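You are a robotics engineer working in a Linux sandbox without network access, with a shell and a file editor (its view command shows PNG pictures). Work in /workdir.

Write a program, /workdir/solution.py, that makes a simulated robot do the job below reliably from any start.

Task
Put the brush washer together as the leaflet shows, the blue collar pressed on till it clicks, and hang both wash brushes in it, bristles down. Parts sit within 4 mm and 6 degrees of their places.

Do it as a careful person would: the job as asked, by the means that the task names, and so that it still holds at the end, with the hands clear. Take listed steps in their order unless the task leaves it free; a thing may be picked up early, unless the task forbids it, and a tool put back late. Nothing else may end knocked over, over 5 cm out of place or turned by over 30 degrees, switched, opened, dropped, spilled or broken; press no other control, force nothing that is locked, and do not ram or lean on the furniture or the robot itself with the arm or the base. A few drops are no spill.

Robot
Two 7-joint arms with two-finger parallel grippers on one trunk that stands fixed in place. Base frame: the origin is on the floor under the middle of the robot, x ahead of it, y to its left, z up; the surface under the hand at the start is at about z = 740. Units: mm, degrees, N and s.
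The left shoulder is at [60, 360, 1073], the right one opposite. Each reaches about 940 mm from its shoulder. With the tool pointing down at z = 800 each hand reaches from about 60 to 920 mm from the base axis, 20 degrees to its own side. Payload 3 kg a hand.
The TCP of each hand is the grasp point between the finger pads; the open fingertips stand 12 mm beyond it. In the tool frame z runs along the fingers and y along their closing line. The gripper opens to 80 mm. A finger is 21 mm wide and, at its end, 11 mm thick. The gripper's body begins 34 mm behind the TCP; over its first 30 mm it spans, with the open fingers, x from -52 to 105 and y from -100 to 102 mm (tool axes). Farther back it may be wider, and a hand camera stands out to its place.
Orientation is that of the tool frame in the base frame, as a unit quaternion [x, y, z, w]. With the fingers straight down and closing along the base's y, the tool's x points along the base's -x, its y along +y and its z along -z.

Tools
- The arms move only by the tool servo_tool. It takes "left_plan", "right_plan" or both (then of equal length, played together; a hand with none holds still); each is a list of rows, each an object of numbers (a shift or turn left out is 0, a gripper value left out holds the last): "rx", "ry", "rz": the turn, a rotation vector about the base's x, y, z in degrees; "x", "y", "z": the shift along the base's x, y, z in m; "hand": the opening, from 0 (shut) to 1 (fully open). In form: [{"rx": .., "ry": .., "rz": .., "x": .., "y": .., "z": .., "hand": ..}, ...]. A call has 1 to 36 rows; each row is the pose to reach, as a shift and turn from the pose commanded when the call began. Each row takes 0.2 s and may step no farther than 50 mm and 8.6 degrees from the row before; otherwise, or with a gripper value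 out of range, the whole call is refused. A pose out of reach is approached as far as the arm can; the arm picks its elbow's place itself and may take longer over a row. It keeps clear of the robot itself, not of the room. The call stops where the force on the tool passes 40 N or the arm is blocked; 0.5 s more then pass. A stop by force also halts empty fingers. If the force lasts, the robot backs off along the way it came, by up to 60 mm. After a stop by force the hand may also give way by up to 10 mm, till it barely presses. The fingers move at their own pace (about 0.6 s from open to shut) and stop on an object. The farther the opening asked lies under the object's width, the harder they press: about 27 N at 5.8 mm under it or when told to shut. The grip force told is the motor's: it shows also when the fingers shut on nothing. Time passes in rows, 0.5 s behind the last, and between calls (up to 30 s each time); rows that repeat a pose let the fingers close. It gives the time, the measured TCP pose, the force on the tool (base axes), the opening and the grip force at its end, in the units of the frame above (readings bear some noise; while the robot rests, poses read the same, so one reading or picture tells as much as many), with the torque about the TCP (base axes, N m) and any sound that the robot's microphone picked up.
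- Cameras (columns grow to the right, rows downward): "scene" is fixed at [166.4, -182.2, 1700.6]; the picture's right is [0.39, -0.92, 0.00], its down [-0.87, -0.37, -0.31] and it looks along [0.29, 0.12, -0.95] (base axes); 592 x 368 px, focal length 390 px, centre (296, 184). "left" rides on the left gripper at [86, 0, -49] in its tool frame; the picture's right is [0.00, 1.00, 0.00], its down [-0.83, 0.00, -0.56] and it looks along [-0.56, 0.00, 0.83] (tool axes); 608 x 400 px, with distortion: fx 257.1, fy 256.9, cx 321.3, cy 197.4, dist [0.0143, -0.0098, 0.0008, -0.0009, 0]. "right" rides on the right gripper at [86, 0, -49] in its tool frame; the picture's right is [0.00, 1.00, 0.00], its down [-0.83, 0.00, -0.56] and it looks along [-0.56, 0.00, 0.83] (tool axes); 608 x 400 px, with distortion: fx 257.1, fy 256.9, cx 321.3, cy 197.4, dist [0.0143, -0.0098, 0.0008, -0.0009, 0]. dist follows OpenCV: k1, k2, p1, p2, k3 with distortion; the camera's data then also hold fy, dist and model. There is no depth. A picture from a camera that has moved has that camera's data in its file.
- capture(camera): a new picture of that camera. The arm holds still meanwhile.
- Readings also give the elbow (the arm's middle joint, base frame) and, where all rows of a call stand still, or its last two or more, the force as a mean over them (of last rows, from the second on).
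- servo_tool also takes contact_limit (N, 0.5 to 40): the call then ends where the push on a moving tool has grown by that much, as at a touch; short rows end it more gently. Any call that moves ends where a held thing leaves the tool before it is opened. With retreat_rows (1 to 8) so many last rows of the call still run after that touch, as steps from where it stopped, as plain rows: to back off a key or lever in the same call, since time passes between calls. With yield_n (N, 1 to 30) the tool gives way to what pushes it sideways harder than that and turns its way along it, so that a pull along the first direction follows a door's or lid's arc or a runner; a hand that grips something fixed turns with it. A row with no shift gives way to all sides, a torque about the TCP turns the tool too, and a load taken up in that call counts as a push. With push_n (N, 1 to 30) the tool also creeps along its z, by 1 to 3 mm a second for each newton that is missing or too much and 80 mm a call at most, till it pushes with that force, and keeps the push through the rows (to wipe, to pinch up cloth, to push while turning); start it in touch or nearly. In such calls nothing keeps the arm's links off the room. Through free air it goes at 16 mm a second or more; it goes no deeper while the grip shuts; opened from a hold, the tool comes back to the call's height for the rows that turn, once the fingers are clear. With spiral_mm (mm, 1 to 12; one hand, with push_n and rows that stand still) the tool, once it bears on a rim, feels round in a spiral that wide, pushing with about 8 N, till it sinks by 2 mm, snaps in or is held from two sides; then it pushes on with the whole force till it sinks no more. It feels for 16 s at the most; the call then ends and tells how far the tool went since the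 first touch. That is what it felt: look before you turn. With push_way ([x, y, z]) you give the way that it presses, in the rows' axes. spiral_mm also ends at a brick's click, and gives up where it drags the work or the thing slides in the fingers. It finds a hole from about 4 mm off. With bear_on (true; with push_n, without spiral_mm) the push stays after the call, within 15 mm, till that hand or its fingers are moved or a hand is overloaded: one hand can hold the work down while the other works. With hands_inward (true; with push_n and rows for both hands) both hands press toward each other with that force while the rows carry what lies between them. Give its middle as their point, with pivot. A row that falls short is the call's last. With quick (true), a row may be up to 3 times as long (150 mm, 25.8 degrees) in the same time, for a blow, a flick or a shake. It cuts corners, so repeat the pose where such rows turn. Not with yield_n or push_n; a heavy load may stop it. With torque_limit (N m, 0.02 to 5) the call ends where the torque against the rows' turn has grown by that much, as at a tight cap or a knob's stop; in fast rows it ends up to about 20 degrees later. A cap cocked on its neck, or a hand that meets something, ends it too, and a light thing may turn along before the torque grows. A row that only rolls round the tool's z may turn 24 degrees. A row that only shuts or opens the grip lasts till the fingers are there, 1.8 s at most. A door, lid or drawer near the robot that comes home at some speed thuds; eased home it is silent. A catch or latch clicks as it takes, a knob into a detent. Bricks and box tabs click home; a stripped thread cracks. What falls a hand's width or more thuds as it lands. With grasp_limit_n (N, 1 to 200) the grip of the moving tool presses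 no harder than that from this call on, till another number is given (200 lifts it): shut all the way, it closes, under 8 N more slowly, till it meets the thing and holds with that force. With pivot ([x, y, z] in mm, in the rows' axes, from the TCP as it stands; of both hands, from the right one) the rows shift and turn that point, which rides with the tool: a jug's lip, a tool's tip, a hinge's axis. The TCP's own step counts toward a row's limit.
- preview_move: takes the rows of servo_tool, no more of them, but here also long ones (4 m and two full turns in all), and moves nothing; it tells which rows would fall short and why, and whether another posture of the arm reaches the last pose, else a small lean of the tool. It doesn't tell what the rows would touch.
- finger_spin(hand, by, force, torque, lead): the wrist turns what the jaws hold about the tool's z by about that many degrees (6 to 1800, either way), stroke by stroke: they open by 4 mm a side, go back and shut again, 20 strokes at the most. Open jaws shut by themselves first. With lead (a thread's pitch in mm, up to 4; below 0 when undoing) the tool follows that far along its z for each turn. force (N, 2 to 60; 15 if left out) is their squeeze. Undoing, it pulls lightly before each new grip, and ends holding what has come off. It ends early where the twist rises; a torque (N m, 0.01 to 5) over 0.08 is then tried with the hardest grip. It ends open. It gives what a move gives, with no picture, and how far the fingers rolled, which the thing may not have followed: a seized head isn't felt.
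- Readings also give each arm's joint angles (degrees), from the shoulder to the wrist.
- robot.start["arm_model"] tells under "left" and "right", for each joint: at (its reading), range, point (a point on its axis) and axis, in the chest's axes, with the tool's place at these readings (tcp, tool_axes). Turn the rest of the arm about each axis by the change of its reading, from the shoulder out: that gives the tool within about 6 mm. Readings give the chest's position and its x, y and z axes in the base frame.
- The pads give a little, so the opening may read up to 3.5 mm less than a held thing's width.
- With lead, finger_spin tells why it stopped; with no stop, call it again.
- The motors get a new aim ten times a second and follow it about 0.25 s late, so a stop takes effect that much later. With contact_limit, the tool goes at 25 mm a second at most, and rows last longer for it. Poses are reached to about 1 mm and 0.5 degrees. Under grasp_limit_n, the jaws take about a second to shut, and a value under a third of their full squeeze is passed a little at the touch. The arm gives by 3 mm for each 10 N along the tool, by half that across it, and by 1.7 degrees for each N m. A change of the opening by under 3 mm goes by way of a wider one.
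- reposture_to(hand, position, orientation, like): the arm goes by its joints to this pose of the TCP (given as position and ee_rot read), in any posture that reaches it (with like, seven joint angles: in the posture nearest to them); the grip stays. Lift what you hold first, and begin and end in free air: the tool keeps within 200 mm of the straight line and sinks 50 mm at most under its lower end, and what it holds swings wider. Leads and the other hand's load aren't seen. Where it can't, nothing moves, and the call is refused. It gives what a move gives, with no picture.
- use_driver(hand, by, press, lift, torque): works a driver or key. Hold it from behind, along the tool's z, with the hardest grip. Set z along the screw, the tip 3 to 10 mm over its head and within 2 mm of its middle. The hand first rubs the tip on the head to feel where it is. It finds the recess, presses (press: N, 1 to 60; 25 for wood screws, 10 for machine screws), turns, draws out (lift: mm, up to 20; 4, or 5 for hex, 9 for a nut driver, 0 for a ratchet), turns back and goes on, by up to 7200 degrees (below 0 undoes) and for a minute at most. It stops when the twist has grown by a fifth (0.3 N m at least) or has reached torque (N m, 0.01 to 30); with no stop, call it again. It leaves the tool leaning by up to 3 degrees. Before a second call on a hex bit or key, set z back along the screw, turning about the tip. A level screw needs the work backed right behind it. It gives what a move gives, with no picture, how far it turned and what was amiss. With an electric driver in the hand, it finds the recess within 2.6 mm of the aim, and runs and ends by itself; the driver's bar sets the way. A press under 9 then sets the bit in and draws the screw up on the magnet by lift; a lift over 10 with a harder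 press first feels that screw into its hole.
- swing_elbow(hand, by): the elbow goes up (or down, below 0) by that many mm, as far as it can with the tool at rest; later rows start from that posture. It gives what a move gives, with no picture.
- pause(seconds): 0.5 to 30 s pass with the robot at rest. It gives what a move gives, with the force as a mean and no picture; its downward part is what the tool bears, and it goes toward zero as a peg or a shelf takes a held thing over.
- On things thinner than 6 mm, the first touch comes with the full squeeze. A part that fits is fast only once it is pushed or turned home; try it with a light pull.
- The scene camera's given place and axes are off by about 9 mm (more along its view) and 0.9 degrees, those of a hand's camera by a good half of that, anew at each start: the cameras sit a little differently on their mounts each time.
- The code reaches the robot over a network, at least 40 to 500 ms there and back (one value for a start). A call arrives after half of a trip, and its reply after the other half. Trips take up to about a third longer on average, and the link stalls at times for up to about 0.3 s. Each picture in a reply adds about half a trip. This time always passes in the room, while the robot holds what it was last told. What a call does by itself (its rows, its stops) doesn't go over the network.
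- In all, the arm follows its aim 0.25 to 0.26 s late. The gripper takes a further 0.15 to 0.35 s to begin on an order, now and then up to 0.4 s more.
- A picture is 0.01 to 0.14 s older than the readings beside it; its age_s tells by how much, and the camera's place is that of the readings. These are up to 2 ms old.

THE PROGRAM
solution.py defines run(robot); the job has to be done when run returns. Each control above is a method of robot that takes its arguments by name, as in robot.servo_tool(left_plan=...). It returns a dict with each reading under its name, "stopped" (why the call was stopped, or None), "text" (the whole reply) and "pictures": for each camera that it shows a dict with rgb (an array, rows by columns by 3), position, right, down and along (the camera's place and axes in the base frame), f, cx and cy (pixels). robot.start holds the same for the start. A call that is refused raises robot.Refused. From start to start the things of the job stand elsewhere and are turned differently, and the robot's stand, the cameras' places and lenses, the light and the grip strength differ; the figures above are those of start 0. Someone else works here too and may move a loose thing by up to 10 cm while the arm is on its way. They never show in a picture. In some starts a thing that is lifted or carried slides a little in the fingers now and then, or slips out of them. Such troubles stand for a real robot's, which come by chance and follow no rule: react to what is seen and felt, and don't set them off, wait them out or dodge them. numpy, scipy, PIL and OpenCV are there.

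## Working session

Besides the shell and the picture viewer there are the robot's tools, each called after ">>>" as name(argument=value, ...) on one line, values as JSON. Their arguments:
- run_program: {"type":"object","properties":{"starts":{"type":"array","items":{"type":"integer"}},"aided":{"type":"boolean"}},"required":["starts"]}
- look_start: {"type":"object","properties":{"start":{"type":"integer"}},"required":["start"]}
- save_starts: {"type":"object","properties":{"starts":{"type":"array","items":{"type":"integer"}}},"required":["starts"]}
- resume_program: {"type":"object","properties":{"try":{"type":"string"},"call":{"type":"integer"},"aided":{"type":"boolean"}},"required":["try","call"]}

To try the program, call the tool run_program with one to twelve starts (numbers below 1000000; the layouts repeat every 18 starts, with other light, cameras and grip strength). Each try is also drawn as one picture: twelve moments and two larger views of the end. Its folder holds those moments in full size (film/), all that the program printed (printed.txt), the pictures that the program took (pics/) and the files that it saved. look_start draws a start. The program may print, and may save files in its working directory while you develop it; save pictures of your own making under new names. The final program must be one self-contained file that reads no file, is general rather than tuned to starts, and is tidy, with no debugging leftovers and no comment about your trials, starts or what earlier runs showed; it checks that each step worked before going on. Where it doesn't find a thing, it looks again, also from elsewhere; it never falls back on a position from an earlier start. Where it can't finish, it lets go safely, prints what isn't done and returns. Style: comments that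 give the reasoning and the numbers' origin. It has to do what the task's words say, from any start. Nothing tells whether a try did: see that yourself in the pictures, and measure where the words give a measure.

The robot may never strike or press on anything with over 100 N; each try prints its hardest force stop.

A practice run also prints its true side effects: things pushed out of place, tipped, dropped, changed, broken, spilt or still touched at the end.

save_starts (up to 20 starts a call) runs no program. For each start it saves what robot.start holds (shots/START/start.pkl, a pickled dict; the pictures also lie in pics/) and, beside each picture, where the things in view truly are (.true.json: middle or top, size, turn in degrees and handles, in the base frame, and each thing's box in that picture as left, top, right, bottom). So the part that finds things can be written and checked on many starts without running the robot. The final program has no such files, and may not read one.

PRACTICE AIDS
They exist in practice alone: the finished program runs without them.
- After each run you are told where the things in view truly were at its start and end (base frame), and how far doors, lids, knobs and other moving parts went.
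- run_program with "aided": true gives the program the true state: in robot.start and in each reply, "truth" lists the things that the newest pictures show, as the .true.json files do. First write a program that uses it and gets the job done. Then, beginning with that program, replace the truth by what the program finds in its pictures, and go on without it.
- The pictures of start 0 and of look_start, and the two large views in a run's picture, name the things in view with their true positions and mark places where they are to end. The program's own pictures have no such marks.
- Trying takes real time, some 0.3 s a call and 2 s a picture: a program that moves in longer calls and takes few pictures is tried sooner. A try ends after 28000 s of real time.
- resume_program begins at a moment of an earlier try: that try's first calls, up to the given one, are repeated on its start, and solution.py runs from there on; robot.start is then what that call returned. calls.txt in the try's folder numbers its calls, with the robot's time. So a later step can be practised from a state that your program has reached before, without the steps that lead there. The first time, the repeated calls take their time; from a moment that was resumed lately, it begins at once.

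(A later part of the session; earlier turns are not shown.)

```bash
cd /workdir; cat src/f_room.py src/g_plan.py
```

```text
# ------------------------------------------------------------------ the room

TABLE = 740.0       # stated with the task

# What is fixed to the board, and what stands round the bench, in the board's frame.
FIXTURES = [Box(lo, hi, step=1000) for lo, hi in (
    ((-165, -240, -BOARD_THICK), (165, 240, 0)),
    ((95, -38, 0), (125, -30, 8)), ((95, 40, 0), (125, 48, 8)),                 # the post's rests
    *(((x - 4, y - 10, 0), (x + 4, y + 10, 14)) for x in (-11.5, -113.5) for y in (-131, -196)),    # the brushes'
    ((300, -2000, 520), (2000, 2000, 2000)),        # a shelf
    ((530, -2000, 0), (2000, 2000, 2000)),          # the wall behind
    ((-2000, 680, 0), (2000, 2000, 2000)))]         # the wall on the left
SHEET = Box((0, -212, 0), (150, 212, 308), step=1000)       # the leaflet with its prop, in a frame that leans with it


class Setback(Exception):
    """Something did not go as expected; the step has to be begun anew."""


class Room:
    """Where the things are believed to be."""

    def __init__(self):
        self.things = {}

    def parts(self, but=()):
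        return [thing for name, thing in self.things.items() if name not in ('board', 'leaflet', *but)]

    def clearance(self, balls, skip=()):
        """The narrowest gap between each set of balls and the room, up to 60 mm, leaving out the things named."""
        P, radius = balls[..., :3].reshape(-1, 3), balls[..., 3].ravel()
        gap = np.minimum(60, P[:, 2] - radius - TABLE)
        obstacles = [(thing.T, BOUNDS[thing.name], thing.solids) for thing in self.parts(skip)]
        if 'board' in self.things:
            obstacles += [(self.things['board'].T, box, [box]) for box in FIXTURES]
        if 'leaflet' in self.things:
            obstacles.append((self.things['leaflet'].T @ turn(Y, 30), SHEET, [SHEET]))
        for T, bounds, solids in obstacles:
            local = apply(inv(T), P)
            near = np.flatnonzero(np.maximum(bounds.lo - local, local - bounds.hi).max(1) - radius < gap)
            for solid in solids if len(near) else ():
                gap[near] = np.minimum(gap[near], solid.distance(local[near]) - radius[near])
        return gap.reshape(balls.shape[:-1]).min(-1)


def carried(balls, poses):
    """The balls as they lie in each of the poses."""
    poses = np.asarray(poses)
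    P = balls[:, :3] @ poses[:, :3, :3].transpose(0, 2, 1) + poses[:, None, :3, 3]
    return np.concatenate([P, np.broadcast_to(balls[:, 3:], (*P.shape[:2], 1))], 2)


def part_balls(name, T):
    return np.column_stack([apply(T, SKIN[name]), np.ones(len(SKIN[name]))])


def part_clearance(sets, thing):
    """The narrowest gap between each set of balls and one thing."""
    P = apply(inv(thing.T), sets[..., :3].reshape(-1, 3))
    gaps = BOUNDS[thing.name].distance(P)
    near = gaps < sets[..., 3].ravel() + 10
    gaps[near] = np.minimum.reduce([solid.distance(P[near]) for solid in thing.solids])
    return (gaps.reshape(sets.shape[:-1]) - sets[..., 3]).min(-1)


def spacing(sets, balls):
    """The narrowest gap between each set of balls and one other set."""
    gaps = cdist(sets[..., :3].reshape(-1, 3), balls[:, :3]) - balls[:, 3]
    return (gaps.min(1).reshape(sets.shape[:-1]) - sets[..., 3]).min(-1)


# ------------------------------------------------------------ moving one arm

class Arm:
    def __init__(self, robot, hand, room):
        self.robot, self.hand, self.room = robot, hand, room
        chest = pose(np.array(robot.start['chest axes']).T, robot.start['chest position'])
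        self.chain = Chain(robot.start['arm_model'][hand], chest)
        self.mount = Unknown(np.eye(4), (5, 5, 5, 0.7, 0.7, 0.7))       # the stated doubt of the camera's place
        self.side = 1 if hand == 'left' else -1
        self.rest = shift((320, 440, 1090) if hand == 'left' else (290, -560, 1090)) @ DOWN     # high, beside the board
        self.other = None
        # The part in the fingers: its name, its pose in the tool frame and its thickness there.
        self.load, self.hold, self.width = None, None, None
        self.read(robot.start)

    def read(self, reply):
        def value(key):
            return np.array(reply[f'{self.hand}_{key}'], float)

        self.T = pose(Rotation.from_quat(value('ee_rot')).as_matrix(), value('position'))
        self.q, self.gap = value('joint angles'), float(value('finger_gap'))
        self.force = value('mean force' if f'{self.hand}_mean force' in reply else 'force')
        self.torque = value('torque')
        self.reply = reply

    def play(self, poses, opening=None, **options):
        """Moves the tool through the poses and tells why it stopped, if it did."""
        poses, start, stopped = list(poses), self.T, None
        while poses and not stopped:
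            rows = []
            # A row's turn is a rotation vector, so one call must stay short of half a turn.
            while poses and len(rows) < 36 and apart(poses[0], start)[1] < 165:
                last = poses.pop(0)
                step = np.r_[(last[:3, 3] - start[:3, 3]) / 1000, rotvec(last @ inv(start))]
                rows.append(dict(zip(('x', 'y', 'z', 'rx', 'ry', 'rz'), step.tolist())))
                if opening is not None:
                    rows[-1]['hand'] = opening / 80
            self.read(self.robot.servo_tool(**{f'{self.hand}_plan': rows}, **options))
            start, stopped = last, self.reply['stopped']
            self.check_load()
        return stopped

    def check_load(self):
        if self.load and (self.gap < THINNEST or 'left the' in (self.reply['stopped'] or '')):
            print('      lost:', self.reply['stopped'], self.gap, self.T[:3, 3], _extra(self)) # DEV
            name, self.load = self.load, None
            self.room.things[name].T = self.T @ self.hold       # where it was last, to be sought from
            raise Setback(f'the {name} has slipped out of the fingers')

    def line(self, T, step=25, **options):
        """Goes straight to a pose. Two rows at rest let the arm catch up with its aim."""
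        return self.play(paced([self.T, T], step) + [T, T], **options)

    def grip(self, opening):
        self.play([self.T] * 4, opening)

    def look(self):
        arms = (self, self.other)
        picture = self.robot.capture(camera=self.hand)['pictures'][self.hand]
        return View(picture, self.hand, self.mount, {a.hand: a.T for a in arms}, {a.hand: a.gap for a in arms})

    def tool_balls(self):
        balls = hand_balls(self.gap)
        return np.vstack([balls, part_balls(self.load, self.hold)]) if self.load else balls

    def body(self, q):
        return np.concatenate([carried(self.tool_balls(), self.chain.forward(q)[0]), self.chain.balls(q)], 1)

    def clearance(self, q):
        """For each posture the narrowest gap to the room, to the other arm and to this arm's own foot."""
        body = self.body(q)
        feet = np.array([(60, y, z, 105.0) for y in (-360, 360) for z in (780, 880, 980)])
        return np.minimum.reduce([self.room.clearance(body, skip=[self.load]), spacing(body[:, :-9], feet),
                                  spacing(body, self.other.body(self.other.q)[0]) - 10])

    def route(self, goal):
        """Postures that lead to the goal in the clear, or None. Tries the joints' straight way, then
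        ways by higher or nearer stops, shortest first."""
        seeds = np.linspace(self.q, goal, 3)
        tools = self.chain.forward(seeds)[0]
        tools[1, :3, 3] = (tools[0, :3, 3] + tools[2, :3, 3]) / 2
        lifts = [(0, 0, 50), (0, 0, 120), (0, 120 * self.side, 100), (0, 0, 220), (-90, 0, 60), (-90, 0, 170), (70, 0, 150),
                 (0, 250 * self.side, 180)]
        stops, cost = self.chain.solve([shift(lift) @ T for T in tools for lift in lifts],
                                       np.repeat(seeds, len(lifts), 0), relax=False)
        stops = np.vstack([self.q, goal, self.chain.postures([self.rest])[0], stops])
        room_left = self.clearance(stops)
        first, middle, last = ([i for i in range(3 + k * len(lifts), 3 + (k + 1) * len(lifts))
                                if np.isfinite(cost[i - 3]) and room_left[i] > 15] for k in range(3))
        ways = [[]] + [[a] for a in [2] + first + middle + last] + [[a, b] for a in first for b in last]
        ways += [[a, m, b] for a in first[:3] for m in middle + [2] for b in last[:3]]

        def span(a, b):     # the joints near the shoulder move the hand the most
            return norm((stops[a] - stops[b]) * (3, 3, 2, 2, 1, 1, 1))

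        @functools.cache
        def leg(a, b):
            q = np.linspace(stops[a], stops[b], 3 + int(span(a, b) / 7))
            # 25 mm is kept on the way, but where an end is tighter the margin may grow from there.
            far = cdist(self.chain.forward(q)[0][:, :3, 3], tools[::2, :3, 3])
            return q if (self.clearance(q) > np.minimum(25, (room_left[:2] - 3 + 0.1 * far).min(1))).all() else None

        ways = [list(zip([0, *way], [*way, 1])) for way in ways]
        for way in sorted(ways, key=lambda way: sum(span(*ends) for ends in way)):
            if all(leg(*ends) is not None for ends in way):
                return np.vstack([leg(*ends) for ends in way])
        return None

    def repose(self, q, T):
        """Goes to the pose T by the joints, into the posture q."""
        try:
            self.read(self.robot.reposture_to(hand=self.hand, position=T[:3, 3].tolist(), like=q.tolist(),
                                              orientation=Rotation.from_matrix(T[:3, :3]).as_quat().tolist()))
        except self.robot.Refused:
            return
        self.check_load()

    def follow(self, way, T, opening=None):
        """Leads the tool where these postures would, ending in the pose T, and tells whether it got there."""
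        poses = [self.T, *self.chain.forward(way[1:-1])[0], T]
        stopped = self.play(paced(poses, 32 if self.load else 45) + [T], opening)
        if np.abs(self.q - way[-1]).max() > 25 or stopped: print('      follow', self.hand, self.q.round(), way[-1].round(), apart(self.T, T), stopped) # DEV
        if stopped and 'force' in stopped:
            raise Setback(f'the {self.hand} arm met something on its way')
        # The robot picks its own posture, which may drift off the planned one and toward a joint's end.
        strayed = np.abs(self.q - way[-1]).max() > 25 or max(apart(self.T, T)) > 6
        if strayed and self.clearance(np.linspace(self.q, way[-1], 12)).min() > 15:
            self.repose(way[-1], T)
        return max(apart(self.T, T)) < 8

    def rate(self, ways):
        """For each way (poses to go through in straight lines) the posture to begin in, and the worst cost on it."""
        first, cost = self.chain.postures(ways[:, 0], self.q)
        q = first
        for k in range(ways.shape[1]):
            if k:
                before, (q, strain) = q, self.chain.solve(ways[:, k], q, relax=False)
                cost = np.maximum(cost, np.where(np.abs(q - before).max(1) < 60, strain, np.inf))
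            cost[self.room.clearance(self.chain.balls(q), skip=[self.load]) < 5] = np.inf
        return first, cost

    def go(self, goals, cost=0.0, margin=20, opening=None):
        """Travels to the best of the poses that can be reached in the clear, and tells which that was.
        A goal may also be a way to be taken next; the arm then goes to its first pose."""
        ways = np.array(goals).reshape(len(goals), -1, 4, 4)
        cost = np.zeros(len(ways)) + cost
        cost[self.room.clearance(carried(self.tool_balls(), ways[:, 0]), skip=[self.load]) < margin] = np.inf
        order = np.argsort(cost)[:np.isfinite(cost).sum()]
        for batch in (order[i:i + 30] for i in range(0, len(order), 30)):
            q, strain = self.rate(ways[batch])
            total = np.where(self.clearance(q) < margin, np.inf, cost[batch] + strain)
            for i in np.argsort(total)[:min(4, np.isfinite(total).sum())]:
                way = self.route(q[i])
                if way is not None and self.follow(way, ways[batch[i], 0], opening):
                    return batch[i]
        raise Setback(f'the {self.hand} arm has no clear way')

    def park(self):
        if apart(self.T, self.rest)[0] > 20:
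            self.go([self.rest])


def viewpoint(target, toward, dip, distance, roll=0):
    """The tool's pose for its camera to look at a point, along the bearing `toward` and down by `dip`."""
    sight = heading(toward) * np.cos(np.radians(dip)) - Z * np.sin(np.radians(dip))
    return frame(sight, heading(toward + 90), target - distance * sight) @ turn(Z, roll) @ inv(MOUNT)


# ------------------------------------------------- choosing grips and places

# depth: how far a part goes down from first meeting the washer; press: the force (N) that seats it, if its
# own weight doesn't; fall: how far it may be left to slide down by itself where the hand doesn't fit lower.
Handling = namedtuple('Handling', 'depth press fall')
HANDLING = {'sieve': Handling(POT_RIM - POT_FLOOR, 0, 14), 'collar': Handling(8, 28, 0),
            'post': Handling(SOCKET_TOP - PLATE_TOP, 12, 0), 'hanger': Handling(CAP_DEPTH, 12, 0),
            'yellow': Handling(SHOULDER, 0, 8), 'green': Handling(SHOULDER, 0, 8)}
END_FOR_END = shift(0, 0, POST_LENGTH) @ turn(Y, 180)

# tool: the tool's pose in the part's frame; width: the part's thickness there; flaw: how far it is from the ideal.
Grip = namedtuple('Grip', 'tool width flaw')


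def opening_for(width):
    """The fingers' gap to come at a part: 8 mm to spare on either side."""
    return min(80.0, width + 16 + 5 * (width > 50))


def grips(name):
    """The ways to hold a part. The fingers close across its axis, at the height z, and `lean` off that axis;
    on a lying part they are drawn `back` to keep their tips off the bench."""
    if name == 'sieve':     # by the knob
        rows = [(spin, lean, 77, 0, 12.6, abs(lean) / 20)
                for spin in range(0, 360, 30) for lean in (0, 20, -20, 45, -45, 60, -60)]
    elif name == 'collar':  # by the neck, the tips just over the flange
        rows = [(spin, lean, 25 + abs(lean) / 6, 0, 59, abs(lean) / 4) for spin in range(0, 360, 20) for lean in (0, 12, -12)]
    elif name == 'hanger':  # by the cap, so that the push goes straight down the post
        rows = [(spin, lean, z, back, 18.4, abs(lean) / 20 + (z - 25) / 2 + back / 3 + 0.3 * (spin % 180 > 0))
                for spin in (0, 90, 180, 270) for lean in (0, 15, -15, 30, -30, 75, -75) for z in (25, 27, 29)
                for back in ((0, 4) if abs(lean) > 45 else (0,))]
    else:
        # These lie flat and must end upright. Gripped at a slant, the hand points downward at both ends of the trip.
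        # A brush is best held by its thick part; the lower holds only serve to shift it.
        holds = ([(z, 10, (z - 86) / 50) for z in (86, 100, 112, 120)] if name == 'post' else
                 [(121, 14, 0), (126, 14, 0.1), (111, 14, 1), (177, 6.6, 4), (82, 8.6, 2), (38, 7.8, 4)])
        rows = [(spin + roll, side * lean, z, back, width, flaw + abs(lean - 57) / 14 + abs(roll) / 5 + back / 4)
                for spin in (0, 90, 180, 270) for roll in ((0,) if name == 'post' else (0, 10, -10))
                for side in (1, -1) for lean in (50, 57, 61, 66, 75, 85, 105) for z, width, flaw in holds
                for back in (3.5, 5, 7, 9, 11)]
    return [Grip(turn(Z, spin) @ shift(np.sign(lean) * back, 0, z) @ turn(Y, lean) @ DOWN, width, flaw)
            for spin, lean, z, back, width, flaw in rows]


def seat(name, things, like):
    """Where a part belongs in the washer. Of the turns that its symmetry allows, the one nearest to `like` is taken."""
    pot = things['pot'].T
    if name in ('sieve', 'collar'):
        return frame(Z, like[:3, 0], apply(pot, (0, 0, POT_FLOOR if name == 'sieve' else COLLAR_SEAT)))
    if name == 'post':
        return pot @ shift(SOCKET_X, 0, PLATE_TOP) @ turn(Z, 90 * round(bearing((inv(pot) @ like)[:3, 0]) / 90))
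    if name == 'hanger':
        post = things['post'].T
        return post @ turn(Z, 90 * round(bearing((inv(post) @ pot)[:3, 0]) / 90)) @ shift(0, 0, POST_LENGTH - CAP_DEPTH)
    return frame(Z, like[:3, 0], apply(things['hanger'].T, (HOLE_X[name], 0, BAR_THICK)) - SHOULDER * Z)


def seats(name, things):
    step = {'hanger': 360, 'post': 90, 'sieve': 30, 'collar': 30}.get(name, 20)
    return np.array([seat(name, things, things['pot'].T @ turn(Z, spin)) for spin in range(0, 360, step)])


def withdrawn(tools, far):
    """The tools drawn back along their fingers."""
    return tools @ shift(0, 0, -far)


def landings(room, name, hold, width, places, depth, fall):
    """For a part held so: the tool's way from above each place down into it and out again, and a cost for how
    tight that is (inf if the hand doesn't fit)."""
    balls = hand_balls(min(80, width + 12))
    ways, cost = np.tile(np.eye(4), (len(places), 3, 1, 1)), np.full(len(places), np.inf)
    for short in np.unique([0, fall / 2, fall]):
        tools = shift(0, 0, short) @ places @ inv(hold)
        gap = np.minimum.reduce([room.clearance(carried(balls, poses), skip=[name])
                                 for poses in (shift(0, 0, depth / 2) @ tools, tools, withdrawn(tools, 45))])
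        new = np.where(gap > 1.5, 4 / np.maximum(gap, 1) + short / 4, np.inf)
        better = new < cost
        ways[better] = np.stack([shift(0, 0, depth + 35 - short) @ tools, tools, withdrawn(tools, 45)], 1)[better]
        cost[better] = new[better]
    return ways, cost


def open_grips(room, thing, shunned=()):
    """The grips that the hand has room for on a part as it lies, best first: (cost, the part's pose, grip).
    The post may be taken by either end, hence its pose."""
    name, options = thing.name, []
    for lie in [thing.T] + [thing.T @ END_FOR_END] * (name == 'post'):
        downward = [grip for grip in grips(name) if (lie @ grip.tool)[2, 2] < -0.5]
        for width in {grip.width for grip in downward}:
            some = [grip for grip in downward if grip.width == width]
            tools = lie @ np.array([grip.tool for grip in some])
            gap = np.minimum.reduce([room.clearance(carried(hand_balls(jaws), withdrawn(tools, far)), skip=[name])
                                     for jaws, far in ((width, 0), (opening_for(width), 0), (opening_for(width), 25))])
            # Only the pads may touch the part itself.
            gap[part_clearance(carried(hand_balls(width + 5), tools), Thing(name, lie)) < 0.8] = 0
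            options += [(grip.flaw + 3 / room_left + 2 * sum(max(apart(tool, T)) < 8 for T in shunned), lie, grip)
                        for grip, tool, room_left in zip(some, tools, gap) if room_left > 1.5]
    # Grips that differ only by a few mm are alike to the arm, so just the best of each kind is kept.
    kinds, tools = [], np.empty((0, 4, 4))
    for option in sorted(options, key=lambda option: option[0]):
        tool = option[1] @ option[2].tool
        if (np.abs(tools - tool)[:, :3] > (0.1, 0.1, 0.1, 8)).any((1, 2)).all() and len(kinds) < 48:
            kinds, tools = kinds + [option], np.concatenate([tools, [tool]])
    return kinds


def plan_pick(room, arms, thing, places, depth, fall, shunned=()):
    """The best arm and grip to take a part to one of the places: (cost, arm, the part's pose, grip), or None."""
    kinds, best = open_grips(room, thing, shunned), None
    landed = {}
    for arm in arms if kinds else ():
        tools = np.array([lie @ grip.tool for _, lie, grip in kinds])
        cost = arm.rate(np.stack([withdrawn(tools, 70), tools, shift(0, 0, 60) @ tools], 1))[1] + [k[0] for k in kinds]
        tried = 0
        for i in np.argsort(cost)[:np.isfinite(cost).sum()]:
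            if best and (cost[i] >= best[0] or tried > 3):
                break
            _, lie, grip = kinds[i]
            if i not in landed:
                landed[i] = landings(room, thing.name, inv(grip.tool), grip.width, places, depth, fall)
            ways, tight = landed[i]
            fits = np.isfinite(tight)
            if fits.any():
                tried += 1
                total = cost[i] + (tight[fits] + arm.rate(ways[fits])[1]).min()
                if total < (best[0] if best else np.inf):
                    best = total, arm, lie, grip
    if best: print('   plan', thing.name, best[1].hand, 'cost %.1f' % best[0], 'grip at', best[3].tool[:3, 3], 'along', best[3].tool[:3, 2], 'x', best[3].tool[:3, 0]) # DEV
    return best


def free_spots(room, thing):
    """Poses in which a part could be laid down on the board, where there is the most room round it."""
    name, board = thing.name, room.things['board'].T
    others = np.vstack([apply(other.T, SKIN[other.name]) for other in room.parts([name])])
    spots = apply(board, [(x, y, 0) for x in range(-90, 91, 30) for y in range(-180, 181, 30)])
    spots = spots[np.argsort(-np.minimum(cdist(spots[:, :2], others[:, :2]).min(1), 170) + np.abs(spots[:, 1]) / 20)]
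    if name in ('sieve', 'collar', 'hanger'):
        attitudes = [np.eye(4)] + [turn(X, 90), turn(X, -90)] * (name == 'hanger')
    else:       # level, with the same side up as now
        attitudes = [frame(thing.T[:3, 2] * (1, 1, 0), thing.T[:3, 0])]
    poses = []
    for attitude in attitudes:
        middle, low = apply(attitude, MIDDLE[name]), apply(attitude, SKIN[name])[:, 2].min()
        laid = np.array([shift(spot) @ turn(Z, yaw) @ shift(-middle[0], -middle[1], -low) @ attitude
                         for spot in spots[:30] for yaw in range(0, 360, 45)])
        # Lifted off the board, it must have room to the sides as well.
        raised = carried(part_balls(name, np.eye(4)), shift(0, 0, 14) @ laid)
        poses += list(laid[room.clearance(raised, skip=[name]) > 12][:16])
    return np.array(poses)


def watch_poses(target, points, blockers, across):
    """Poses from which a camera sees the points round a target, and their costs. A good one is near, not blocked
    by any of the balls, and looks across the working hand's own line of sight."""
    poses, costs = [], []
    for toward in range(-180, 180, 15):
        for dip in (22, 33, 45):
            for distance in (210, 250, 300):
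                eye = (viewpoint(target, toward, dip, distance) @ MOUNT)[:3, 3]
                rays = unit(points - eye)
                along = np.clip((blockers[:, :3] - eye) @ rays.T, 0, np.linalg.norm(points - eye, axis=1))
                off = np.linalg.norm(eye + along[..., None] * rays - blockers[:, None, :3], axis=2) - blockers[:, 3:]
                cost = (8 * (off.min(0) < 1).mean() + 3 * (heading(toward) @ across) ** 2
                        + (distance - 210) / 70 + (dip - 22) / 25)
                for roll in (0, 40, -40):
                    poses.append(viewpoint(target, toward, dip, distance, roll))
                    costs.append(cost + abs(roll) / 80)
    return poses, np.array(costs)
```

```bash
cd /workdir; cat src/h_job.py; cat dev/build.sh dev/logwrap.py dev/off.py dev/fake.py dev/t4.py
```

```text
# -------------------------------------------------------------------- the job

class Job:
    def __init__(self, robot):
        self.room = Room()
        self.things = self.room.things
        self.arms = left, right = Arm(robot, 'left', self.room), Arm(robot, 'right', self.room)
        left.other, right.other = right, left
        self.fitted = []        # the parts that are in their places
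        self.doubted = set()    # parts that have to be sought anew
        self.failed_grips = []

    # -- looking

    def gaze(self, arm, target, toward, dip, distance):
        """A picture of a point from about this side, or from as near to that as the arm can get."""
        options = list(itertools.product((0, 20, -20, 45, -45, 80, -80), (0, 12, -12), (0, 50, 110)))
        goals = [viewpoint(target, toward + a, dip + b, distance + c) for a, b, c in options]
        costs = [abs(a) / 15 + abs(b) / 10 + c / 60 for a, b, c in options]
        if apart(arm.other.T, goals[0])[0] < 420:
            arm.other.park()
        arm.go(goals, costs, margin=30, opening=80)
        return arm.look()

    def survey(self):
        """Finds board, leaflet and pot, calibrates both hand cameras on them, and then finds the parts."""
        self.things.clear()
        views, level = [], TABLE + BOARD_THICK
        for x, out, z in ((430, 200, 1080), (380, 260, 1120), (520, 170, 1130)):
            for arm in sorted(self.arms, key=lambda arm: arm.side * arm.T[1, 3]):
                arm.go([shift(x, 30 + arm.side * out, z) @ DOWN], opening=80)
                views.append(arm.look())

            def best(name, area, floor):        # uncalibrated cameras disagree, so each view is searched alone
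                return max((find(name, [view], [], area, [floor], count=2) for view in views), key=lambda r: r[1])

            board, board_score = best('board', ((330, -280), (820, 320)), level)
            if board_score > 0.5:
                middle = board.middle[:2]
                leaflet, leaflet_score = best('leaflet', (middle + (160, -220), middle + (340, 220)), TABLE)
                pot, pot_score = best('pot', (middle - (200, 280), middle + (200, 280)), level)
                if min(leaflet_score, pot_score) > 0.45:
                    break
        else:
            raise Setback('the board, the leaflet or the pot is not to be seen')
        pot, board = (lying(thing.name, shift(0, 0, level - thing.T[2, 3]) @ thing.T) for thing in (pot, board))
        self.things.update(pot=pot, board=board, leaflet=leaflet)
        # A mount's error shows only as the hand turns, so the pot is viewed from well apart and at several slants.
        close, above = [], []
        for arm in self.arms:
            for toward, dip in ((-80, 35), (0, 40), (70, 65)):
                close.append(self.gaze(arm, pot.middle, arm.side * toward, dip, 230))
            above.append(self.gaze(arm, apply(board.T, (10, 170 * arm.side, 0)), 0, 80, 340))
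        views = close + views[-2:] + above
        score = calibrate(pot, board, views)
        print('calibrated %.2f' % score, [offset(np.eye(4), a.mount.T) for a in self.arms], pot.T[:3, 3], board.T[:3, 3]) # DEV
        if score < 0.45:
            raise Setback('the pictures of the pot disagree')
        self.things['leaflet'] = lying('leaflet', leaflet.T)
        refine(self.things['leaflet'], views, [pot], (8, 6, 4, 3, 2, 1.5))
        for name in ('collar', 'hanger', 'yellow', 'green', 'sieve', 'post'):      # the plain ones last, by elimination
            self.spot(name, views, self.bench())

    def bench(self):
        middle = self.things['board'].middle[:2]
        return middle - (230, 480), middle + (300, 480)

    def others(self, name):
        return [thing for thing in self.things.values() if thing.name not in (name, 'board')]

    def spot(self, name, views, area):
        """Seeks a loose part in the pictures, and notes it if it is there."""
        level = self.things['board'].T[2, 3]
        floors = [level, level - BOARD_THICK] + [level + 8] * (name in ('post', 'yellow', 'green'))     # on its rests
        thing, score = find(name, views, self.others(name), area, floors)
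        print('   spot', name, '%.2f' % score, thing and (thing.middle, thing.T[:3, 2])) # DEV
        if score > 0.5:
            self.things[name] = thing
        return score > 0.5

    def seek(self, name):
        """Looks for a part that is not where it was thought to be: round there first, then all over the bench."""
        board = self.things['board'].T
        last = self.things.pop(name, None)
        spots = [] if last is None else [np.r_[last.middle[:2], TABLE + 20]]
        spots += [apply(board, (x, y, 0)) for x, y in ((0, 0), (-60, 230), (-60, -230), (150, 230), (150, -230))]
        for spot in spots:
            arm = self.arms[0 if spot[1] > 0 else 1]
            try:
                views = [self.gaze(arm, spot, toward, dip, 330) for toward, dip in ((-50, 55), (50, 55), (0, 80))]
            except Setback:
                continue
            if self.spot(name, views, (spot[:2] - 260, spot[:2] + 260)):
                return
        raise Setback(f'the {name} is not to be found')

    def still_there(self, thing, view):
        """Fits a part in a new close view, and tells whether it lies where it did."""
        before = thing.T
        thing.expect((2, 2, 0.7, 1.5, 1.5, 2), shift(thing.middle))
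        score = refine(thing, [view], self.others(thing.name))
        moved = np.linalg.norm(apply(thing.T, SKIN[thing.name]) - apply(before, SKIN[thing.name]), axis=1).max()
        print('   there', thing.name, '%.2f moved %.1f' % (score, moved), offset(before, thing.T)) # DEV
        return score > 0.4 and moved < 5

    # -- picking

    def pick(self, name):
        """Takes a part so that it can go into the washer. If it lies too awkwardly, it is first laid down elsewhere."""
        for _ in range(3):
            if name not in self.things:
                self.seek(name)
            thing, (depth, _, fall) = self.things[name], HANDLING[name]
            plan = plan_pick(self.room, self.arms, thing, seats(name, self.things), depth, fall, self.failed_grips)
            if plan is None or plan[0] > 11:
                detour = plan_pick(self.room, self.arms, thing, free_spots(self.room, thing), 10, 6, self.failed_grips)
                if detour:
                    self.lay_down(self.take(thing, *detour[1:]))
                    self.seek(name)
                    continue
            if plan is None:
                break
            return self.take(thing, *plan[1:])
        raise Setback(f'no grip on the {name} leads to its place')

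    def take(self, thing, arm, lie, grip):
        name, thing.T = thing.name, lie
        arm.other.park()
        tool = lie @ grip.tool
        arm.go([[withdrawn(tool, far), tool, shift(0, 0, 60) @ tool] for far in (50, 70, 95)], (0, 1, 2), 12,
               opening_for(grip.width))
        # It is looked at from close by, and again between the fingers, as someone may have moved it meanwhile.
        for _ in range(2):
            if not self.still_there(thing, arm.look()):
                self.doubted.add(name)
                raise Setback(f'the {name} is not where it was')
            tool = thing.T @ grip.tool
            if max(apart(arm.T, tool)) > 1.5 and arm.line(tool, contact_limit=6):
                self.failed_grips.append(tool)
                self.doubted.add(name)
                raise Setback(f'the hand touched something on its way to the {name}')
        arm.grip(0)
        print('   gap', arm.gap, 'miss', offset(tool, arm.T), arm.force) # DEV
        if abs(arm.gap - grip.width) > 4.5:
            self.failed_grips.append(tool)
            self.doubted.add(name)
            raise Setback(f'the fingers did not close on the {name} as they should')
        hold = inv(arm.T) @ thing.T
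        # Closing centres the part between the pads.
        arm.load, arm.hold, arm.width = name, shift(0, -apply(hold, (0, 0, grip.tool[2, 3]))[1], 0) @ hold, grip.width
        arm.line(shift(0, 0, 60) @ arm.T, step=18)
        return arm

    def let_go(self, arm):
        """Opens the fingers a little and draws them back."""
        self.things[arm.load].T, arm.load = arm.T @ arm.hold, None
        arm.grip(min(80, arm.width + 12))
        arm.line(withdrawn(arm.T, 50), contact_limit=10)

    def lay_down(self, arm):
        """Puts the held part on a free spot of the board."""
        thing = self.things[arm.load]
        ways, tight = landings(self.room, arm.load, arm.hold, arm.width, free_spots(self.room, thing), 10, 6)
        arm.other.park()
        lowest = ways[arm.go(ways, tight, margin=8), 1]
        arm.line(shift(0, 0, -1) @ lowest, contact_limit=4)
        self.let_go(arm)

    # -- placing

    def post_watcher(self, arm, place):
        """Sends the other hand to look from the side at where the part goes in."""
        name = arm.load
        mouth = place[:3, 3] + HANDLING[name].depth * Z
        points = mouth + np.array([(0, 0, 0), (0, 0, 10), (0, 0, -15), (0, 0, 25), (0, 0, 50)])
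        body = arm.body(arm.q)[0]
        blockers = np.vstack([carried(hand_balls(arm.gap), [arm.T, shift(0, 0, -30) @ arm.T]).reshape(-1, 4), body[-9:]])
        if name == 'post':      # the pot may stand in front of its socket
            blockers = np.vstack([blockers, [(*apply(self.things['pot'].T, (0, 0, z)), 46) for z in (30, 50)]])
        own_sight = unit((mouth - (arm.T @ MOUNT)[:3, 3]) * (1, 1, 0))
        poses, costs = watch_poses(mouth, points, blockers, own_sight)
        # The working hand will go lower yet, and then back; the watcher must stay clear of all that.
        seated = place @ inv(arm.hold)
        swept = carried(hand_balls(80), [arm.T, seated, withdrawn(seated, 60)]).reshape(-1, 4)
        order = np.argsort(costs)[:300]
        poses, costs = np.array(poses)[order], costs[order]
        costs[spacing(carried(hand_balls(80)[::2], poses), swept[::2]) < 35] = np.inf
        i = arm.other.go(poses, costs, opening=80)
        print('   watcher cost %.1f' % costs[i], (poses[i] @ MOUNT)[:3, 3] - mouth, 'own', own_sight, arm.other.q) # DEV

    def see_washer(self, views, others):
        """Fits the pot anew, and moves what is in it along. Tells how well it is borne out."""
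        pot = self.things['pot']
        before = pot.T
        pot.expect((3, 3, 0.3, 0.05, 0.05, 2))
        score = refine(pot, views, others)
        for name in self.fitted:
            self.things[name].T = pot.T @ inv(before) @ self.things[name].T
        return score

    def see_held(self, arm):
        """Measures, with both cameras, how the part lies in the fingers and where its place is."""
        name, views = arm.load, [arm.look(), arm.other.look()]
        # The pads fix a part sideways; between them it may slide and swivel.
        part = self.things[name] = Thing(name, arm.T @ arm.hold, (3, 0.7, 3, 1.5, 6, 1.5), arm.T)
        everything = self.room.parts()
        pot_score = self.see_washer(views, everything)
        score = polish(part, views, everything, jostled(part, arm.T, [
            (0, 0, 0, 0, 7, 0), (5, 0, 0, 0, 0, 0), (0, 0, 5, 0, 0, 0), (0, 0, 0, 0, 15, 0)]), 0.6)
        bearer = [self.things[below] for below in {'hanger': ['post'], 'yellow': ['hanger'], 'green': ['hanger']}.get(name, [])]
        for thing in bearer:
            thing.expect((0.7, 0.7, 0.5, 0.7, 0.7, 1))
        fit([part, self.things['pot'], *bearer], views, everything, (3, 2, 1.5, 1.5))
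        print('   held', name, 'score %.2f pot %.2f' % (score, pot_score), 'slid', offset(arm.T, part.T @ inv(arm.hold)), 'off', offset(seat(name, self.things, part.T), part.T), [round(support(t, [v], everything), 2) for t in (part, *bearer) for v in views]) # DEV
        arm.hold = inv(arm.T) @ part.T

    def aim(self, arm, height):
        """The tool's pose for the part to be so high over its place."""
        return shift(0, 0, height) @ seat(arm.load, self.things, arm.T @ arm.hold) @ inv(arm.hold)

    def height(self, arm):
        return arm.T[2, 3] - self.aim(arm, 0)[2, 3]

    def tell(self, arm, what): # DEV
        print('  ', what, 'h %.1f' % self.height(arm), 'off', offset(self.aim(arm, self.height(arm)) @ arm.hold, arm.T @ arm.hold), 'F', arm.force, 'tq', arm.torque, 'gap', arm.gap, _extra(arm)) # DEV

    def deliver(self, arm):
        name, (depth, press, fall) = arm.load, HANDLING[arm.load]
        places = seats(name, self.things)
        ways, tight = landings(self.room, name, arm.hold, arm.width, places, depth, fall)
        i = arm.go(ways, tight, margin=8)
        short = (ways[i, 1] @ arm.hold)[2, 3] - places[i][2, 3]
        self.post_watcher(arm, places[i])
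        self.see_held(arm)
        arm.line(self.aim(arm, depth + 6), contact_limit=6)
        for _ in range(3):
            self.see_held(arm)
            goal = self.aim(arm, depth + 3)
            far = norm((goal @ arm.hold - arm.T @ arm.hold)[:2, 3])
            arm.line(goal, contact_limit=6)
            if far < 0.8:
                break
        self.tell(arm, 'hover') # DEV
        _checkpoint(self) # DEV
        arm.line(self.aim(arm, short if short > 1 else -4), contact_limit=5)
        self.tell(arm, 'lowered') # DEV
        if self.height(arm) > depth - 4:
            arm.play([arm.T] * 3, push_n=10, push_way=[0, 0, -1], spiral_mm=3)
            self.tell(arm, 'spiral') # DEV
        if press:
            arm.play([arm.T] * 12, push_n=press, push_way=[0, 0, -1])
            self.tell(arm, 'pressed') # DEV
        self.let_go(arm)
        part = self.things[name]
        part.expect((2, 2, 3, 3, 3, 3))
        views = [arm.look(), arm.other.look()]
        self.see_washer(views, self.room.parts())
        score = refine(part, views, self.room.parts())
        print('   placed', name, '%.2f' % score, offset(seat(name, self.things, part.T), part.T), 'in pot', offset(self.things['pot'].T, part.T)[:3]) # DEV
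        self.fitted.append(name)

    def do(self):
        if not self.things: # DEV
            self.survey()
        for name in ORDER:
            if name in self.fitted: continue # DEV
            _checkpoint(self) # DEV
            self.deliver(next((arm for arm in self.arms if arm.load), None) or self.pick(name))
        for arm in self.arms:
            arm.park()


def run(robot):
    job = Job(robot)
    _restore(job) # DEV
    job.do()
#!/bin/bash
# build.sh            -> development build (records calls)
# build.sh final      -> clean build
# build.sh x file.py  -> experiment: library + file
cd /workdir
if [ "$1" = final ]; then cat src/*.py | grep -v '# DEV$' > solution.py
elif [ "$1" = x ]; then cat src/*.py "$2" dev/logwrap.py > solution.py
elif [ "$1" = resume ]; then cat src/*.py $3 dev/logwrap.py > solution.py; python -c "print('_STATE = _pk.loads(%r)' % open('$2','rb').read())" >> solution.py
else cat src/*.py dev/logwrap.py > solution.py; fi
python -m py_compile solution.py && wc -l solution.py


# ---- development only: record all calls for replay
import pickle as _pk, time as _tm, traceback as _tb
np.set_printoptions(suppress=True, linewidth=170, precision=2)
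_run = run
class _Rec:
    def __init__(s, r):
        s._r = r; s.start = dict(_STATE['start'], **r.start) if _STATE else r.start; s.Refused = r.Refused; s.log = [('start', {}, s._slim(s.start))]
    def _slim(s, d):
        d = dict(d)
        if d.get('pictures'):
            d['pictures'] = {k: dict(p, rgb=cv2.imencode('.png', np.asarray(p['rgb'], np.uint8))[1]) for k, p in d['pictures'].items()}
        return d
    def __getattr__(s, n):
        def f(**kw):
            try: d = getattr(s._r, n)(**kw)
            except s.Refused as e:
                s.log.append((n, kw, {'refused': str(e)})); print('   [refused]', n, str(e)[:200]); raise
            s.log.append((n, kw, s._slim(d))); return d
        return f
def run(robot):
    r = _Rec(robot); globals()['_R'] = r; t = _tm.time()
    try: _run(r)
    finally:
        _pk.dump(r.log, open('calls.pkl', 'wb')); print('calls', len(r.log), 'pictures', sum(l[0] == 'capture' for l in r.log), 'real %.0f cpu %.0f' % (_tm.time() - t, _tm.process_time()))
_STATE = None
def _checkpoint(job):
    n = len(_R.log) - 1
    print('-- call', n, 'clock', job.arms[0].reply.get('clock'), 'cpu %.0f' % _tm.process_time(), job.fitted)
    _pk.dump(dict(things={k: t.T for k, t in job.things.items()}, mounts=[a.mount.T for a in job.arms], fitted=list(job.fitted), loads=[(a.load, a.hold, a.width) for a in job.arms],
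                  start={k: v for k, v in _R.start.items() if k != 'pictures'}), open('state_%d.pkl' % n, 'wb'))
def _restore(job):
    if _STATE:
        job.things.update({k: lying(k, T) for k, T in _STATE['things'].items()}); job.fitted += _STATE['fitted']
        for a, T, l in zip(job.arms, _STATE['mounts'], _STATE['loads']): a.mount.T = T; a.load, a.hold, a.width = l
def _extra(arm):
    return {k: (v[:150] if isinstance(v, str) else v) for k, v in arm.reply.items() if k not in ('text', 'pictures', 'clock', 'truth', 'stopped', 'stops so far') and not k.startswith(('left_', 'right_', 'chest')) and 'allow' not in k}
import pickle,sys,time,glob,json
for f in sorted(glob.glob('/workdir/src/*.py')): exec(compile(open(f).read(),f,'exec'))
np.set_printoptions(suppress=True,linewidth=170,precision=2)
def draw(views,things,out='/workdir/dev/v.png',zoom=2,cols=3,crop=True,mask=False,maxw=1500):
    ims=[]
    for v in views:
        im=v.rgb[:,:,::-1].copy()
        if mask: im[v.open==0]//=2
        im=cv2.resize(im,None,fx=zoom,fy=zoom,interpolation=cv2.INTER_CUBIC); al=[]
        for t in things:
            _,p,n=v.outline(t,things); al.append(p)
            for u in p: cv2.circle(im,tuple(int(round(a)) for a in (u+0.5)*zoom-0.5),1 if zoom>1.5 else 0,(0,255,0) if t.name!='green' else (255,0,255),-1)
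        al=np.vstack(al) if al else []
        if crop and len(al):
            lo=np.maximum(al.min(0)*zoom-25,0).astype(int); hi=(al.max(0)*zoom+25).astype(int); im=im[lo[1]:hi[1],lo[0]:hi[0]]
        ims.append(im[::-1,::-1])
    H=max(i.shape[0] for i in ims); W=max(i.shape[1] for i in ims)
    ims=[cv2.copyMakeBorder(i,0,H-i.shape[0],0,W-i.shape[1],0) for i in ims]
    while len(ims)%cols: ims.append(np.zeros_like(ims[0]))
    im=np.vstack([np.hstack(ims[i:i+cols]) for i in range(0,len(ims),cols)]); s=min(1,maxw/max(im.shape))
    cv2.imwrite(out,cv2.resize(im,None,fx=s,fy=s,interpolation=cv2.INTER_AREA))
def load(folder):
    log=pickle.load(open(folder+'/calls.pkl','rb'))
    for n,kw,d in log:
        for p in (d.get('pictures') or {}).values(): p['rgb']=cv2.imdecode(p['rgb'],1)
    return log
def views_of(log):
    M={h:Unknown(np.eye(4),(5,5,5,.7,.7,.7)) for h in('left','right')}; V=[]; truth={}
    for n,kw,d in log:
        for t in d.get('truth') or []: truth.setdefault(t['name'],t)
        if 'left_position' in d: st=d
        if n=='capture':
            h=kw['camera']; V.append(View(d['pictures'][h],h,M[h],{k:pose(Rotation.from_quat(st[k+'_ee_rot']).as_matrix(),st[k+'_position']) for k in M},{k:st[k+'_finger_gap'] for k in M}))
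    return V,M,truth
NAMES=dict(pot='washer pot',sieve='scrub sieve',post='square post',hanger='brush hanger',green='green wash brush',yellow='yellow wash brush',collar='splash collar',board='brush washer board',leaflet='brush washer leaflet')
def tell(t,truth,sc=0):
    k=truth.get(NAMES[t.name]) if t else None
    if t is None: print('   none'); return
    m=t.middle
    print('  %-8s score %.2f at %s yaw %.0f tilt %.1f'%(t.name,sc,m.round(1),bearing(t.T[:3,0]),angle(t.T[:3,2],Z)), '' if not k else '| off %s truth yaw %s tilt %s'%((m-k['centre']).round(1),k['yaw'],k.get('tilt')))
# kinematic stand-in for quick checks of the planner
from off import *
class Fake:
    class Refused(Exception): pass
    def __init__(s,n):
        s.start=pickle.load(open(f'/workdir/shots/{n}/start.pkl','rb')); s.d=dict(s.start); s.rows=0
        s.ch={h:Chain(s.start['arm_model'][h],pose(np.array(s.start['chest axes']).T,s.start['chest position'])) for h in('left','right')}
    def servo_tool(s,left_plan=None,right_plan=None,**kw):
        h='left' if left_plan else 'right'; T0=pose(Rotation.from_quat(s.d[h+'_ee_rot']).as_matrix(),s.d[h+'_position']); q=np.array(s.d[h+'_joint angles']); P=T0
        for r in left_plan or right_plan:
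            T=pose(Rotation.from_rotvec([r['rx'],r['ry'],r['rz']],degrees=True).as_matrix()@T0[:3,:3],T0[:3,3]+1000*np.array([r['x'],r['y'],r['z']]))
            d,a=apart(T,P); assert d<=50 and a<=8.6,(d,a); P=T; s.rows+=1
            q=s.ch[h].solve([T],[q],relax=False)[0][0]
            if 'hand' in r: s.d[h+'_finger_gap']=r['hand']*80
        T=s.ch[h].forward(q)[0][0]
        s.d.update({h+'_position':T[:3,3],h+'_ee_rot':Rotation.from_matrix(T[:3,:3]).as_quat(),h+'_joint angles':q}); return dict(s.d)
    def reposture_to(s,hand,position,orientation,like):
        print('reposture',np.array(s.d[hand+'_joint angles']),np.array(like)); s.d.update({hand+'_position':position,hand+'_ee_rot':orientation,hand+'_joint angles':like}); return dict(s.d)
    def capture(s,camera): return s.start
if __name__=='__main__':
    r=Fake(int(sys.argv[1])); exec(open('/workdir/dev/x_survey.py').read()); _pk=pickle
    r.log=[(0,0,{'truth':json.load(open(f))['things']}) for f in glob.glob(f'/workdir/shots/{sys.argv[1]}/**/*.true.json',recursive=True)]
    t=time.time(); run(r); print(time.time()-t,r.rows)
# planner dry run on the truth of all layouts
from off import *
from fake import Fake
def truth_of(s):
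    T={}
    for f in glob.glob(f'/workdir/shots/{s}/**/*.true.json',recursive=True):
        for t in json.load(open(f))['things']: T[t['name']]=t
    return T
for s in map(int,sys.argv[1:]):
    r=Fake(s); job=Job(r); T=truth_of(s); th=job.things; print('start',s)
    b=T[NAMES['board']]; B=shift(*b['centre'][:2],750.7)@turn(Z,(b['yaw']+45)%90-45); th['board']=lying('board',B)
    l=T.get(NAMES['leaflet']); th['leaflet']=lying('leaflet',shift(*l['centre'][:2],740)@turn(Z,(l['yaw']+45)%90-45)@shift(-96,0,0) if l else B@shift(232,0,-10.7))
    p=T[NAMES['pot']]; th['pot']=lying('pot',shift(*p['centre'][:2],751)@turn(Z,p['yaw'])@shift(-11.5,0,0))
    for n,z in(('sieve',42.5),('collar',12.6)):
        k=T.get(NAMES[n],dict(centre=apply(B,(0,300,z)))); th[n]=lying(n,shift(*k['centre'][:2],max(k['centre'][2]-z,740)))
    k=T.get(NAMES['hanger'],dict(centre=apply(B,(100,-300,2)),yaw=0)); th['hanger']=lying('hanger',shift(k['centre'])@turn(Z,k['yaw'])@shift(40.3,0,-12.8))
    th['post']=lying('post',B@shift(110,5,13)@turn(Z,90)@turn(Y,90)@shift(0,0,-65.5))
    for n,y in(('yellow',-131),('green',-196)): th[n]=lying(n,B@shift(45.5,y,14.3)@turn(Z,180)@turn(Y,90))
    for a in job.arms: a.park()
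    for n in ORDER:
      for rep in range(2):
        t0=time.time(); H=HANDLING[n]
        try:
            places=seats(n,th); d,f=H.depth,H.fall; plan=plan_pick(job.room,job.arms,th[n],places,d,f); sh=plan is None
            if sh:
                print('   SHIFT',n); places=free_spots(job.room,th[n]); d,f=10,5; plan=plan_pick(job.room,job.arms,th[n],places,d,f)
                if plan is None: raise Setback('no grip')
            _,arm,th[n].T,grip=plan; t1=time.time()
            arm.other.park(); tool=th[n].T@grip.tool; st='approach'
            arm.go([[withdrawn(tool, far), tool, shift(0, 0, 60) @ tool] for far in (60, 75, 95)], (0, 1, 2), 12, opening_for(grip.width))
            arm.line(tool); arm.grip(grip.width); arm.load,arm.hold=n,inv(grip.tool); arm.line(shift(0,0,60)@tool); q0=arm.q; st='carry'
            ways,tight=landings(job.room,n,arm.hold,grip.width,places,d,f); i=arm.go(ways,tight,margin=8); st='watch'
            if not sh: job.post_watcher(arm,places[i])
            arm.line(ways[i,1]); print('      q',q0.round(),arm.q.round(),'tight %.1f'%(4/tight[i]),'%.1f %.1f s'%(t1-t0,time.time()-t1))
            th[n].T=places[i]; arm.load=None; arm.grip(min(80,grip.width+12)); arm.line(withdrawn(arm.T,50))
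            if not sh: break
        except Setback as e:
            print('   FAILED',n,st,e); th[n].T=seats(n,th)[0]
            for a in job.arms: a.load=None
            break
```

```bash
cd /workdir; cat runs/009_start8/printed.txt | cut -c1-260; ls runs/009_start8
```

```text
      follow right [ 96.  15. -44. 135.  -6.  25.  60.] [ 39.  11.  12. 133. -30.  29.  76.] (1.0160750902219962, 0.3535459659079292) None
calibrated 0.70 [array([ 5.28, -0.19,  6.72, -0.17, -0.11,  0.88]), array([-2.64,  1.99, -0.83,  0.03,  0.08,  0.68])] [497.36  55.64 750.97] [504.2   21.41 749.88]
   spot collar 0.86 (array([424.5 , 246.09, 762.51]), array([0., 0., 1.]))
   spot hanger 0.76 (array([675.94,  88.99, 754.41]), array([0.23, 0.  , 0.97]))
   spot yellow 0.76 (array([ 441.63, -110.59,  765.14]), array([-1.  , -0.03,  0.  ]))
   spot green 0.74 (array([ 443.18, -175.65,  765.17]), array([-1.  , -0.02,  0.  ]))
   spot sieve 0.75 (array([332.75, -35.08, 756.09]), array([-0.26,  0.08,  0.96]))
   spot post 0.51 (array([ 336.53, -126.59,  748.41]), array([-0.02,  1.  , -0.  ]))
-- call 23 clock 33.2 cpu 40 []
   plan sieve right cost 2.4 grip at [ 0.  0. 77.] along [ 0.  0. -1.] x [-0. -1.  0.]
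   there sieve 0.86 moved 0.7 [-0.49 -0.21  0.02  0.12 -0.05  0.03]
   there sieve 0.86 moved 0.4 [ 0.32  0.01 -0.12  0.09 -0.03  0.02]
   gap 12.0 miss [ 0.15  0.77 -0.13 -0.18  0.18  0.3 ] [ 0.31 -0.09  0.32]
      follow left [ 13. -38.  22. 155. -17.  68.  29.] [ 49.  -3.  19. 147. -54.  58.  79.] (249.43850648432903, 30.27636946423812) None
      follow left [ 13. -38.  22. 155. -17.  68.  29.] [ 46. -15.  15. 161. -66.  44.  73.] (210.61098095647174, 42.670124817562176) None
      follow left [ 13. -38.  22. 155. -16.  68.  28.] [ 10.  -3.   2. 151.  69.  48. -78.] (176.25098208464257, 74.79803476033955) None
   watcher cost 2.6 [-115.9   200.74   93.65] own [ 0.26  0.97 -0.  ] [ 12.3  -2.6  -0.7 150.8  69.3  47.9 -78. ]
   held sieve score 0.67 pot 0.65 slid [-1.04  0.79 -0.23  0.08  0.52 -0.01] off [  0.48   0.35 101.29  -0.3   -0.58  -0.  ] [0.75, 0.82]
   held sieve score 0.69 pot 0.67 slid [ 0.11 -0.17  0.3   0.04 -0.22  0.02] off [-0.17 -0.13 72.72 -0.04  0.36  0.  ] [0.82, 0.71]
   hover h 69.2 off [ 0.11  0.04 -0.   -0.14 -0.14 -0.  ] F [-0.17 -0.04 -1.18] tq [-0.01 -0.03 -0.01] gap 12.0 {}
-- call 40 clock 110.3 cpu 51 []
   lowered h 2.0 off [ 0.19 -0.54 -0.    0.02 -0.12  0.  ] F [ 0.1  0.4 -0.1] tq [0.03 0.01 0.01] gap 12.0 {'stopped in row 6 (right hand)': "the force on the tool changed by as much as was asked; the commanded pose now lies on the row's line, as far along as 
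   placed sieve 0.64 [-0.09 -0.72  1.73 -0.29  0.12  0.  ] in pot [ 0.58 -0.43 11.73]
-- call 45 clock 110.3 cpu 52 ['sieve']
   plan collar right cost 3.0 grip at [ 0.  0. 25.] along [ 0.  0. -1.] x [ 0.17 -0.98  0.  ]
   there collar 0.81 moved 1.0 [-0.65 -0.54  0.42 -0.07 -0.1  -0.  ]
   there collar 0.72 moved 0.5 [0.11 0.25 0.23 0.17 0.13 0.  ]
   gap 56.3 miss [ 1.    0.7  -0.33  0.27  0.03 -0.29] [ 0.06 -0.01  0.11]
   watcher cost 2.4 [163.9  163.9   93.65] own [ 0.1  1.  -0. ] [   9.1   24.1    4.4  107.4   28.5   70.1 -136.4]
   held collar score 0.76 pot 0.71 slid [-0.11  0.93  0.29 -0.02 -0.17 -0.08] off [-1.02 -0.4  42.16 -0.03  0.02  0.  ] [0.73, 0.81]
   held collar score 0.75 pot 0.70 slid [ 0.23 -0.08 -0.24  0.17  0.06  0.  ] off [-0.75 -0.31 14.28 -0.06 -0.15 -0.  ] [0.77, 0.73]
   held collar score 0.70 pot 0.72 slid [ 0.14 -0.    0.16  0.05 -0.02 -0.  ] off [ 0.46  0.57 11.42  0.38 -0.19  0.  ] [0.77, 0.73]
   hover h 11.2 off [ 0.28  0.44 -0.   -0.07 -0.04 -0.  ] F [ 0.25  0.06 -0.24] tq [-0.01  0.01 -0.01] gap 56.3 {}
-- call 63 clock 152.2 cpu 61 ['sieve']
   lowered h 0.1 off [ 0.08 -0.1   0.   -0.01  0.06  0.  ] F [ 0.6  0.4 -2.6] tq [ 0.1   0.06 -0.03] gap 56.3 {'heard': 'snap', 'stopped in row 4 (right hand)': "the force on the tool changed by as much as was asked; the commanded pose now lies on the row's li
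   pressed h 0.0 off [ 0.19 -0.   -0.   -0.07 -0.04 -0.  ] F [-7.71 -8.51 25.06] tq [-0.07  0.21 -0.06] gap 56.3 {}
   placed collar 0.70 [-0.06 -0.04 -0.06 -0.12  0.19  0.  ] in pot [-0.   -0.07 68.24]
-- call 69 clock 152.2 cpu 62 ['sieve', 'collar']
calls 70 pictures 28 real 247 cpu 64
Traceback (most recent call last):
  File "solution.py", line 1509, in run
    try: _run(r)
         ~~~~^^^
  File "solution.py", line 1485, in run
    job.do()
    ~~~~~~^^
  File "solution.py", line 1477, in do
    self.deliver(next((arm for arm in self.arms if arm.load), None) or self.pick(name))
                                                                       ~~~~~~~~~^^^^^^
  File "solution.py", line 1333, in pick
    raise Setback(f'no grip on the {name} leads to its place')
<run_path>.Setback: no grip on the post leads to its place
calls.pkl
calls.txt
film
film.png
pics
printed.txt
solution.py
state_23.pkl
state_40.pkl
state_45.pkl
state_63.pkl
state_69.pkl
```

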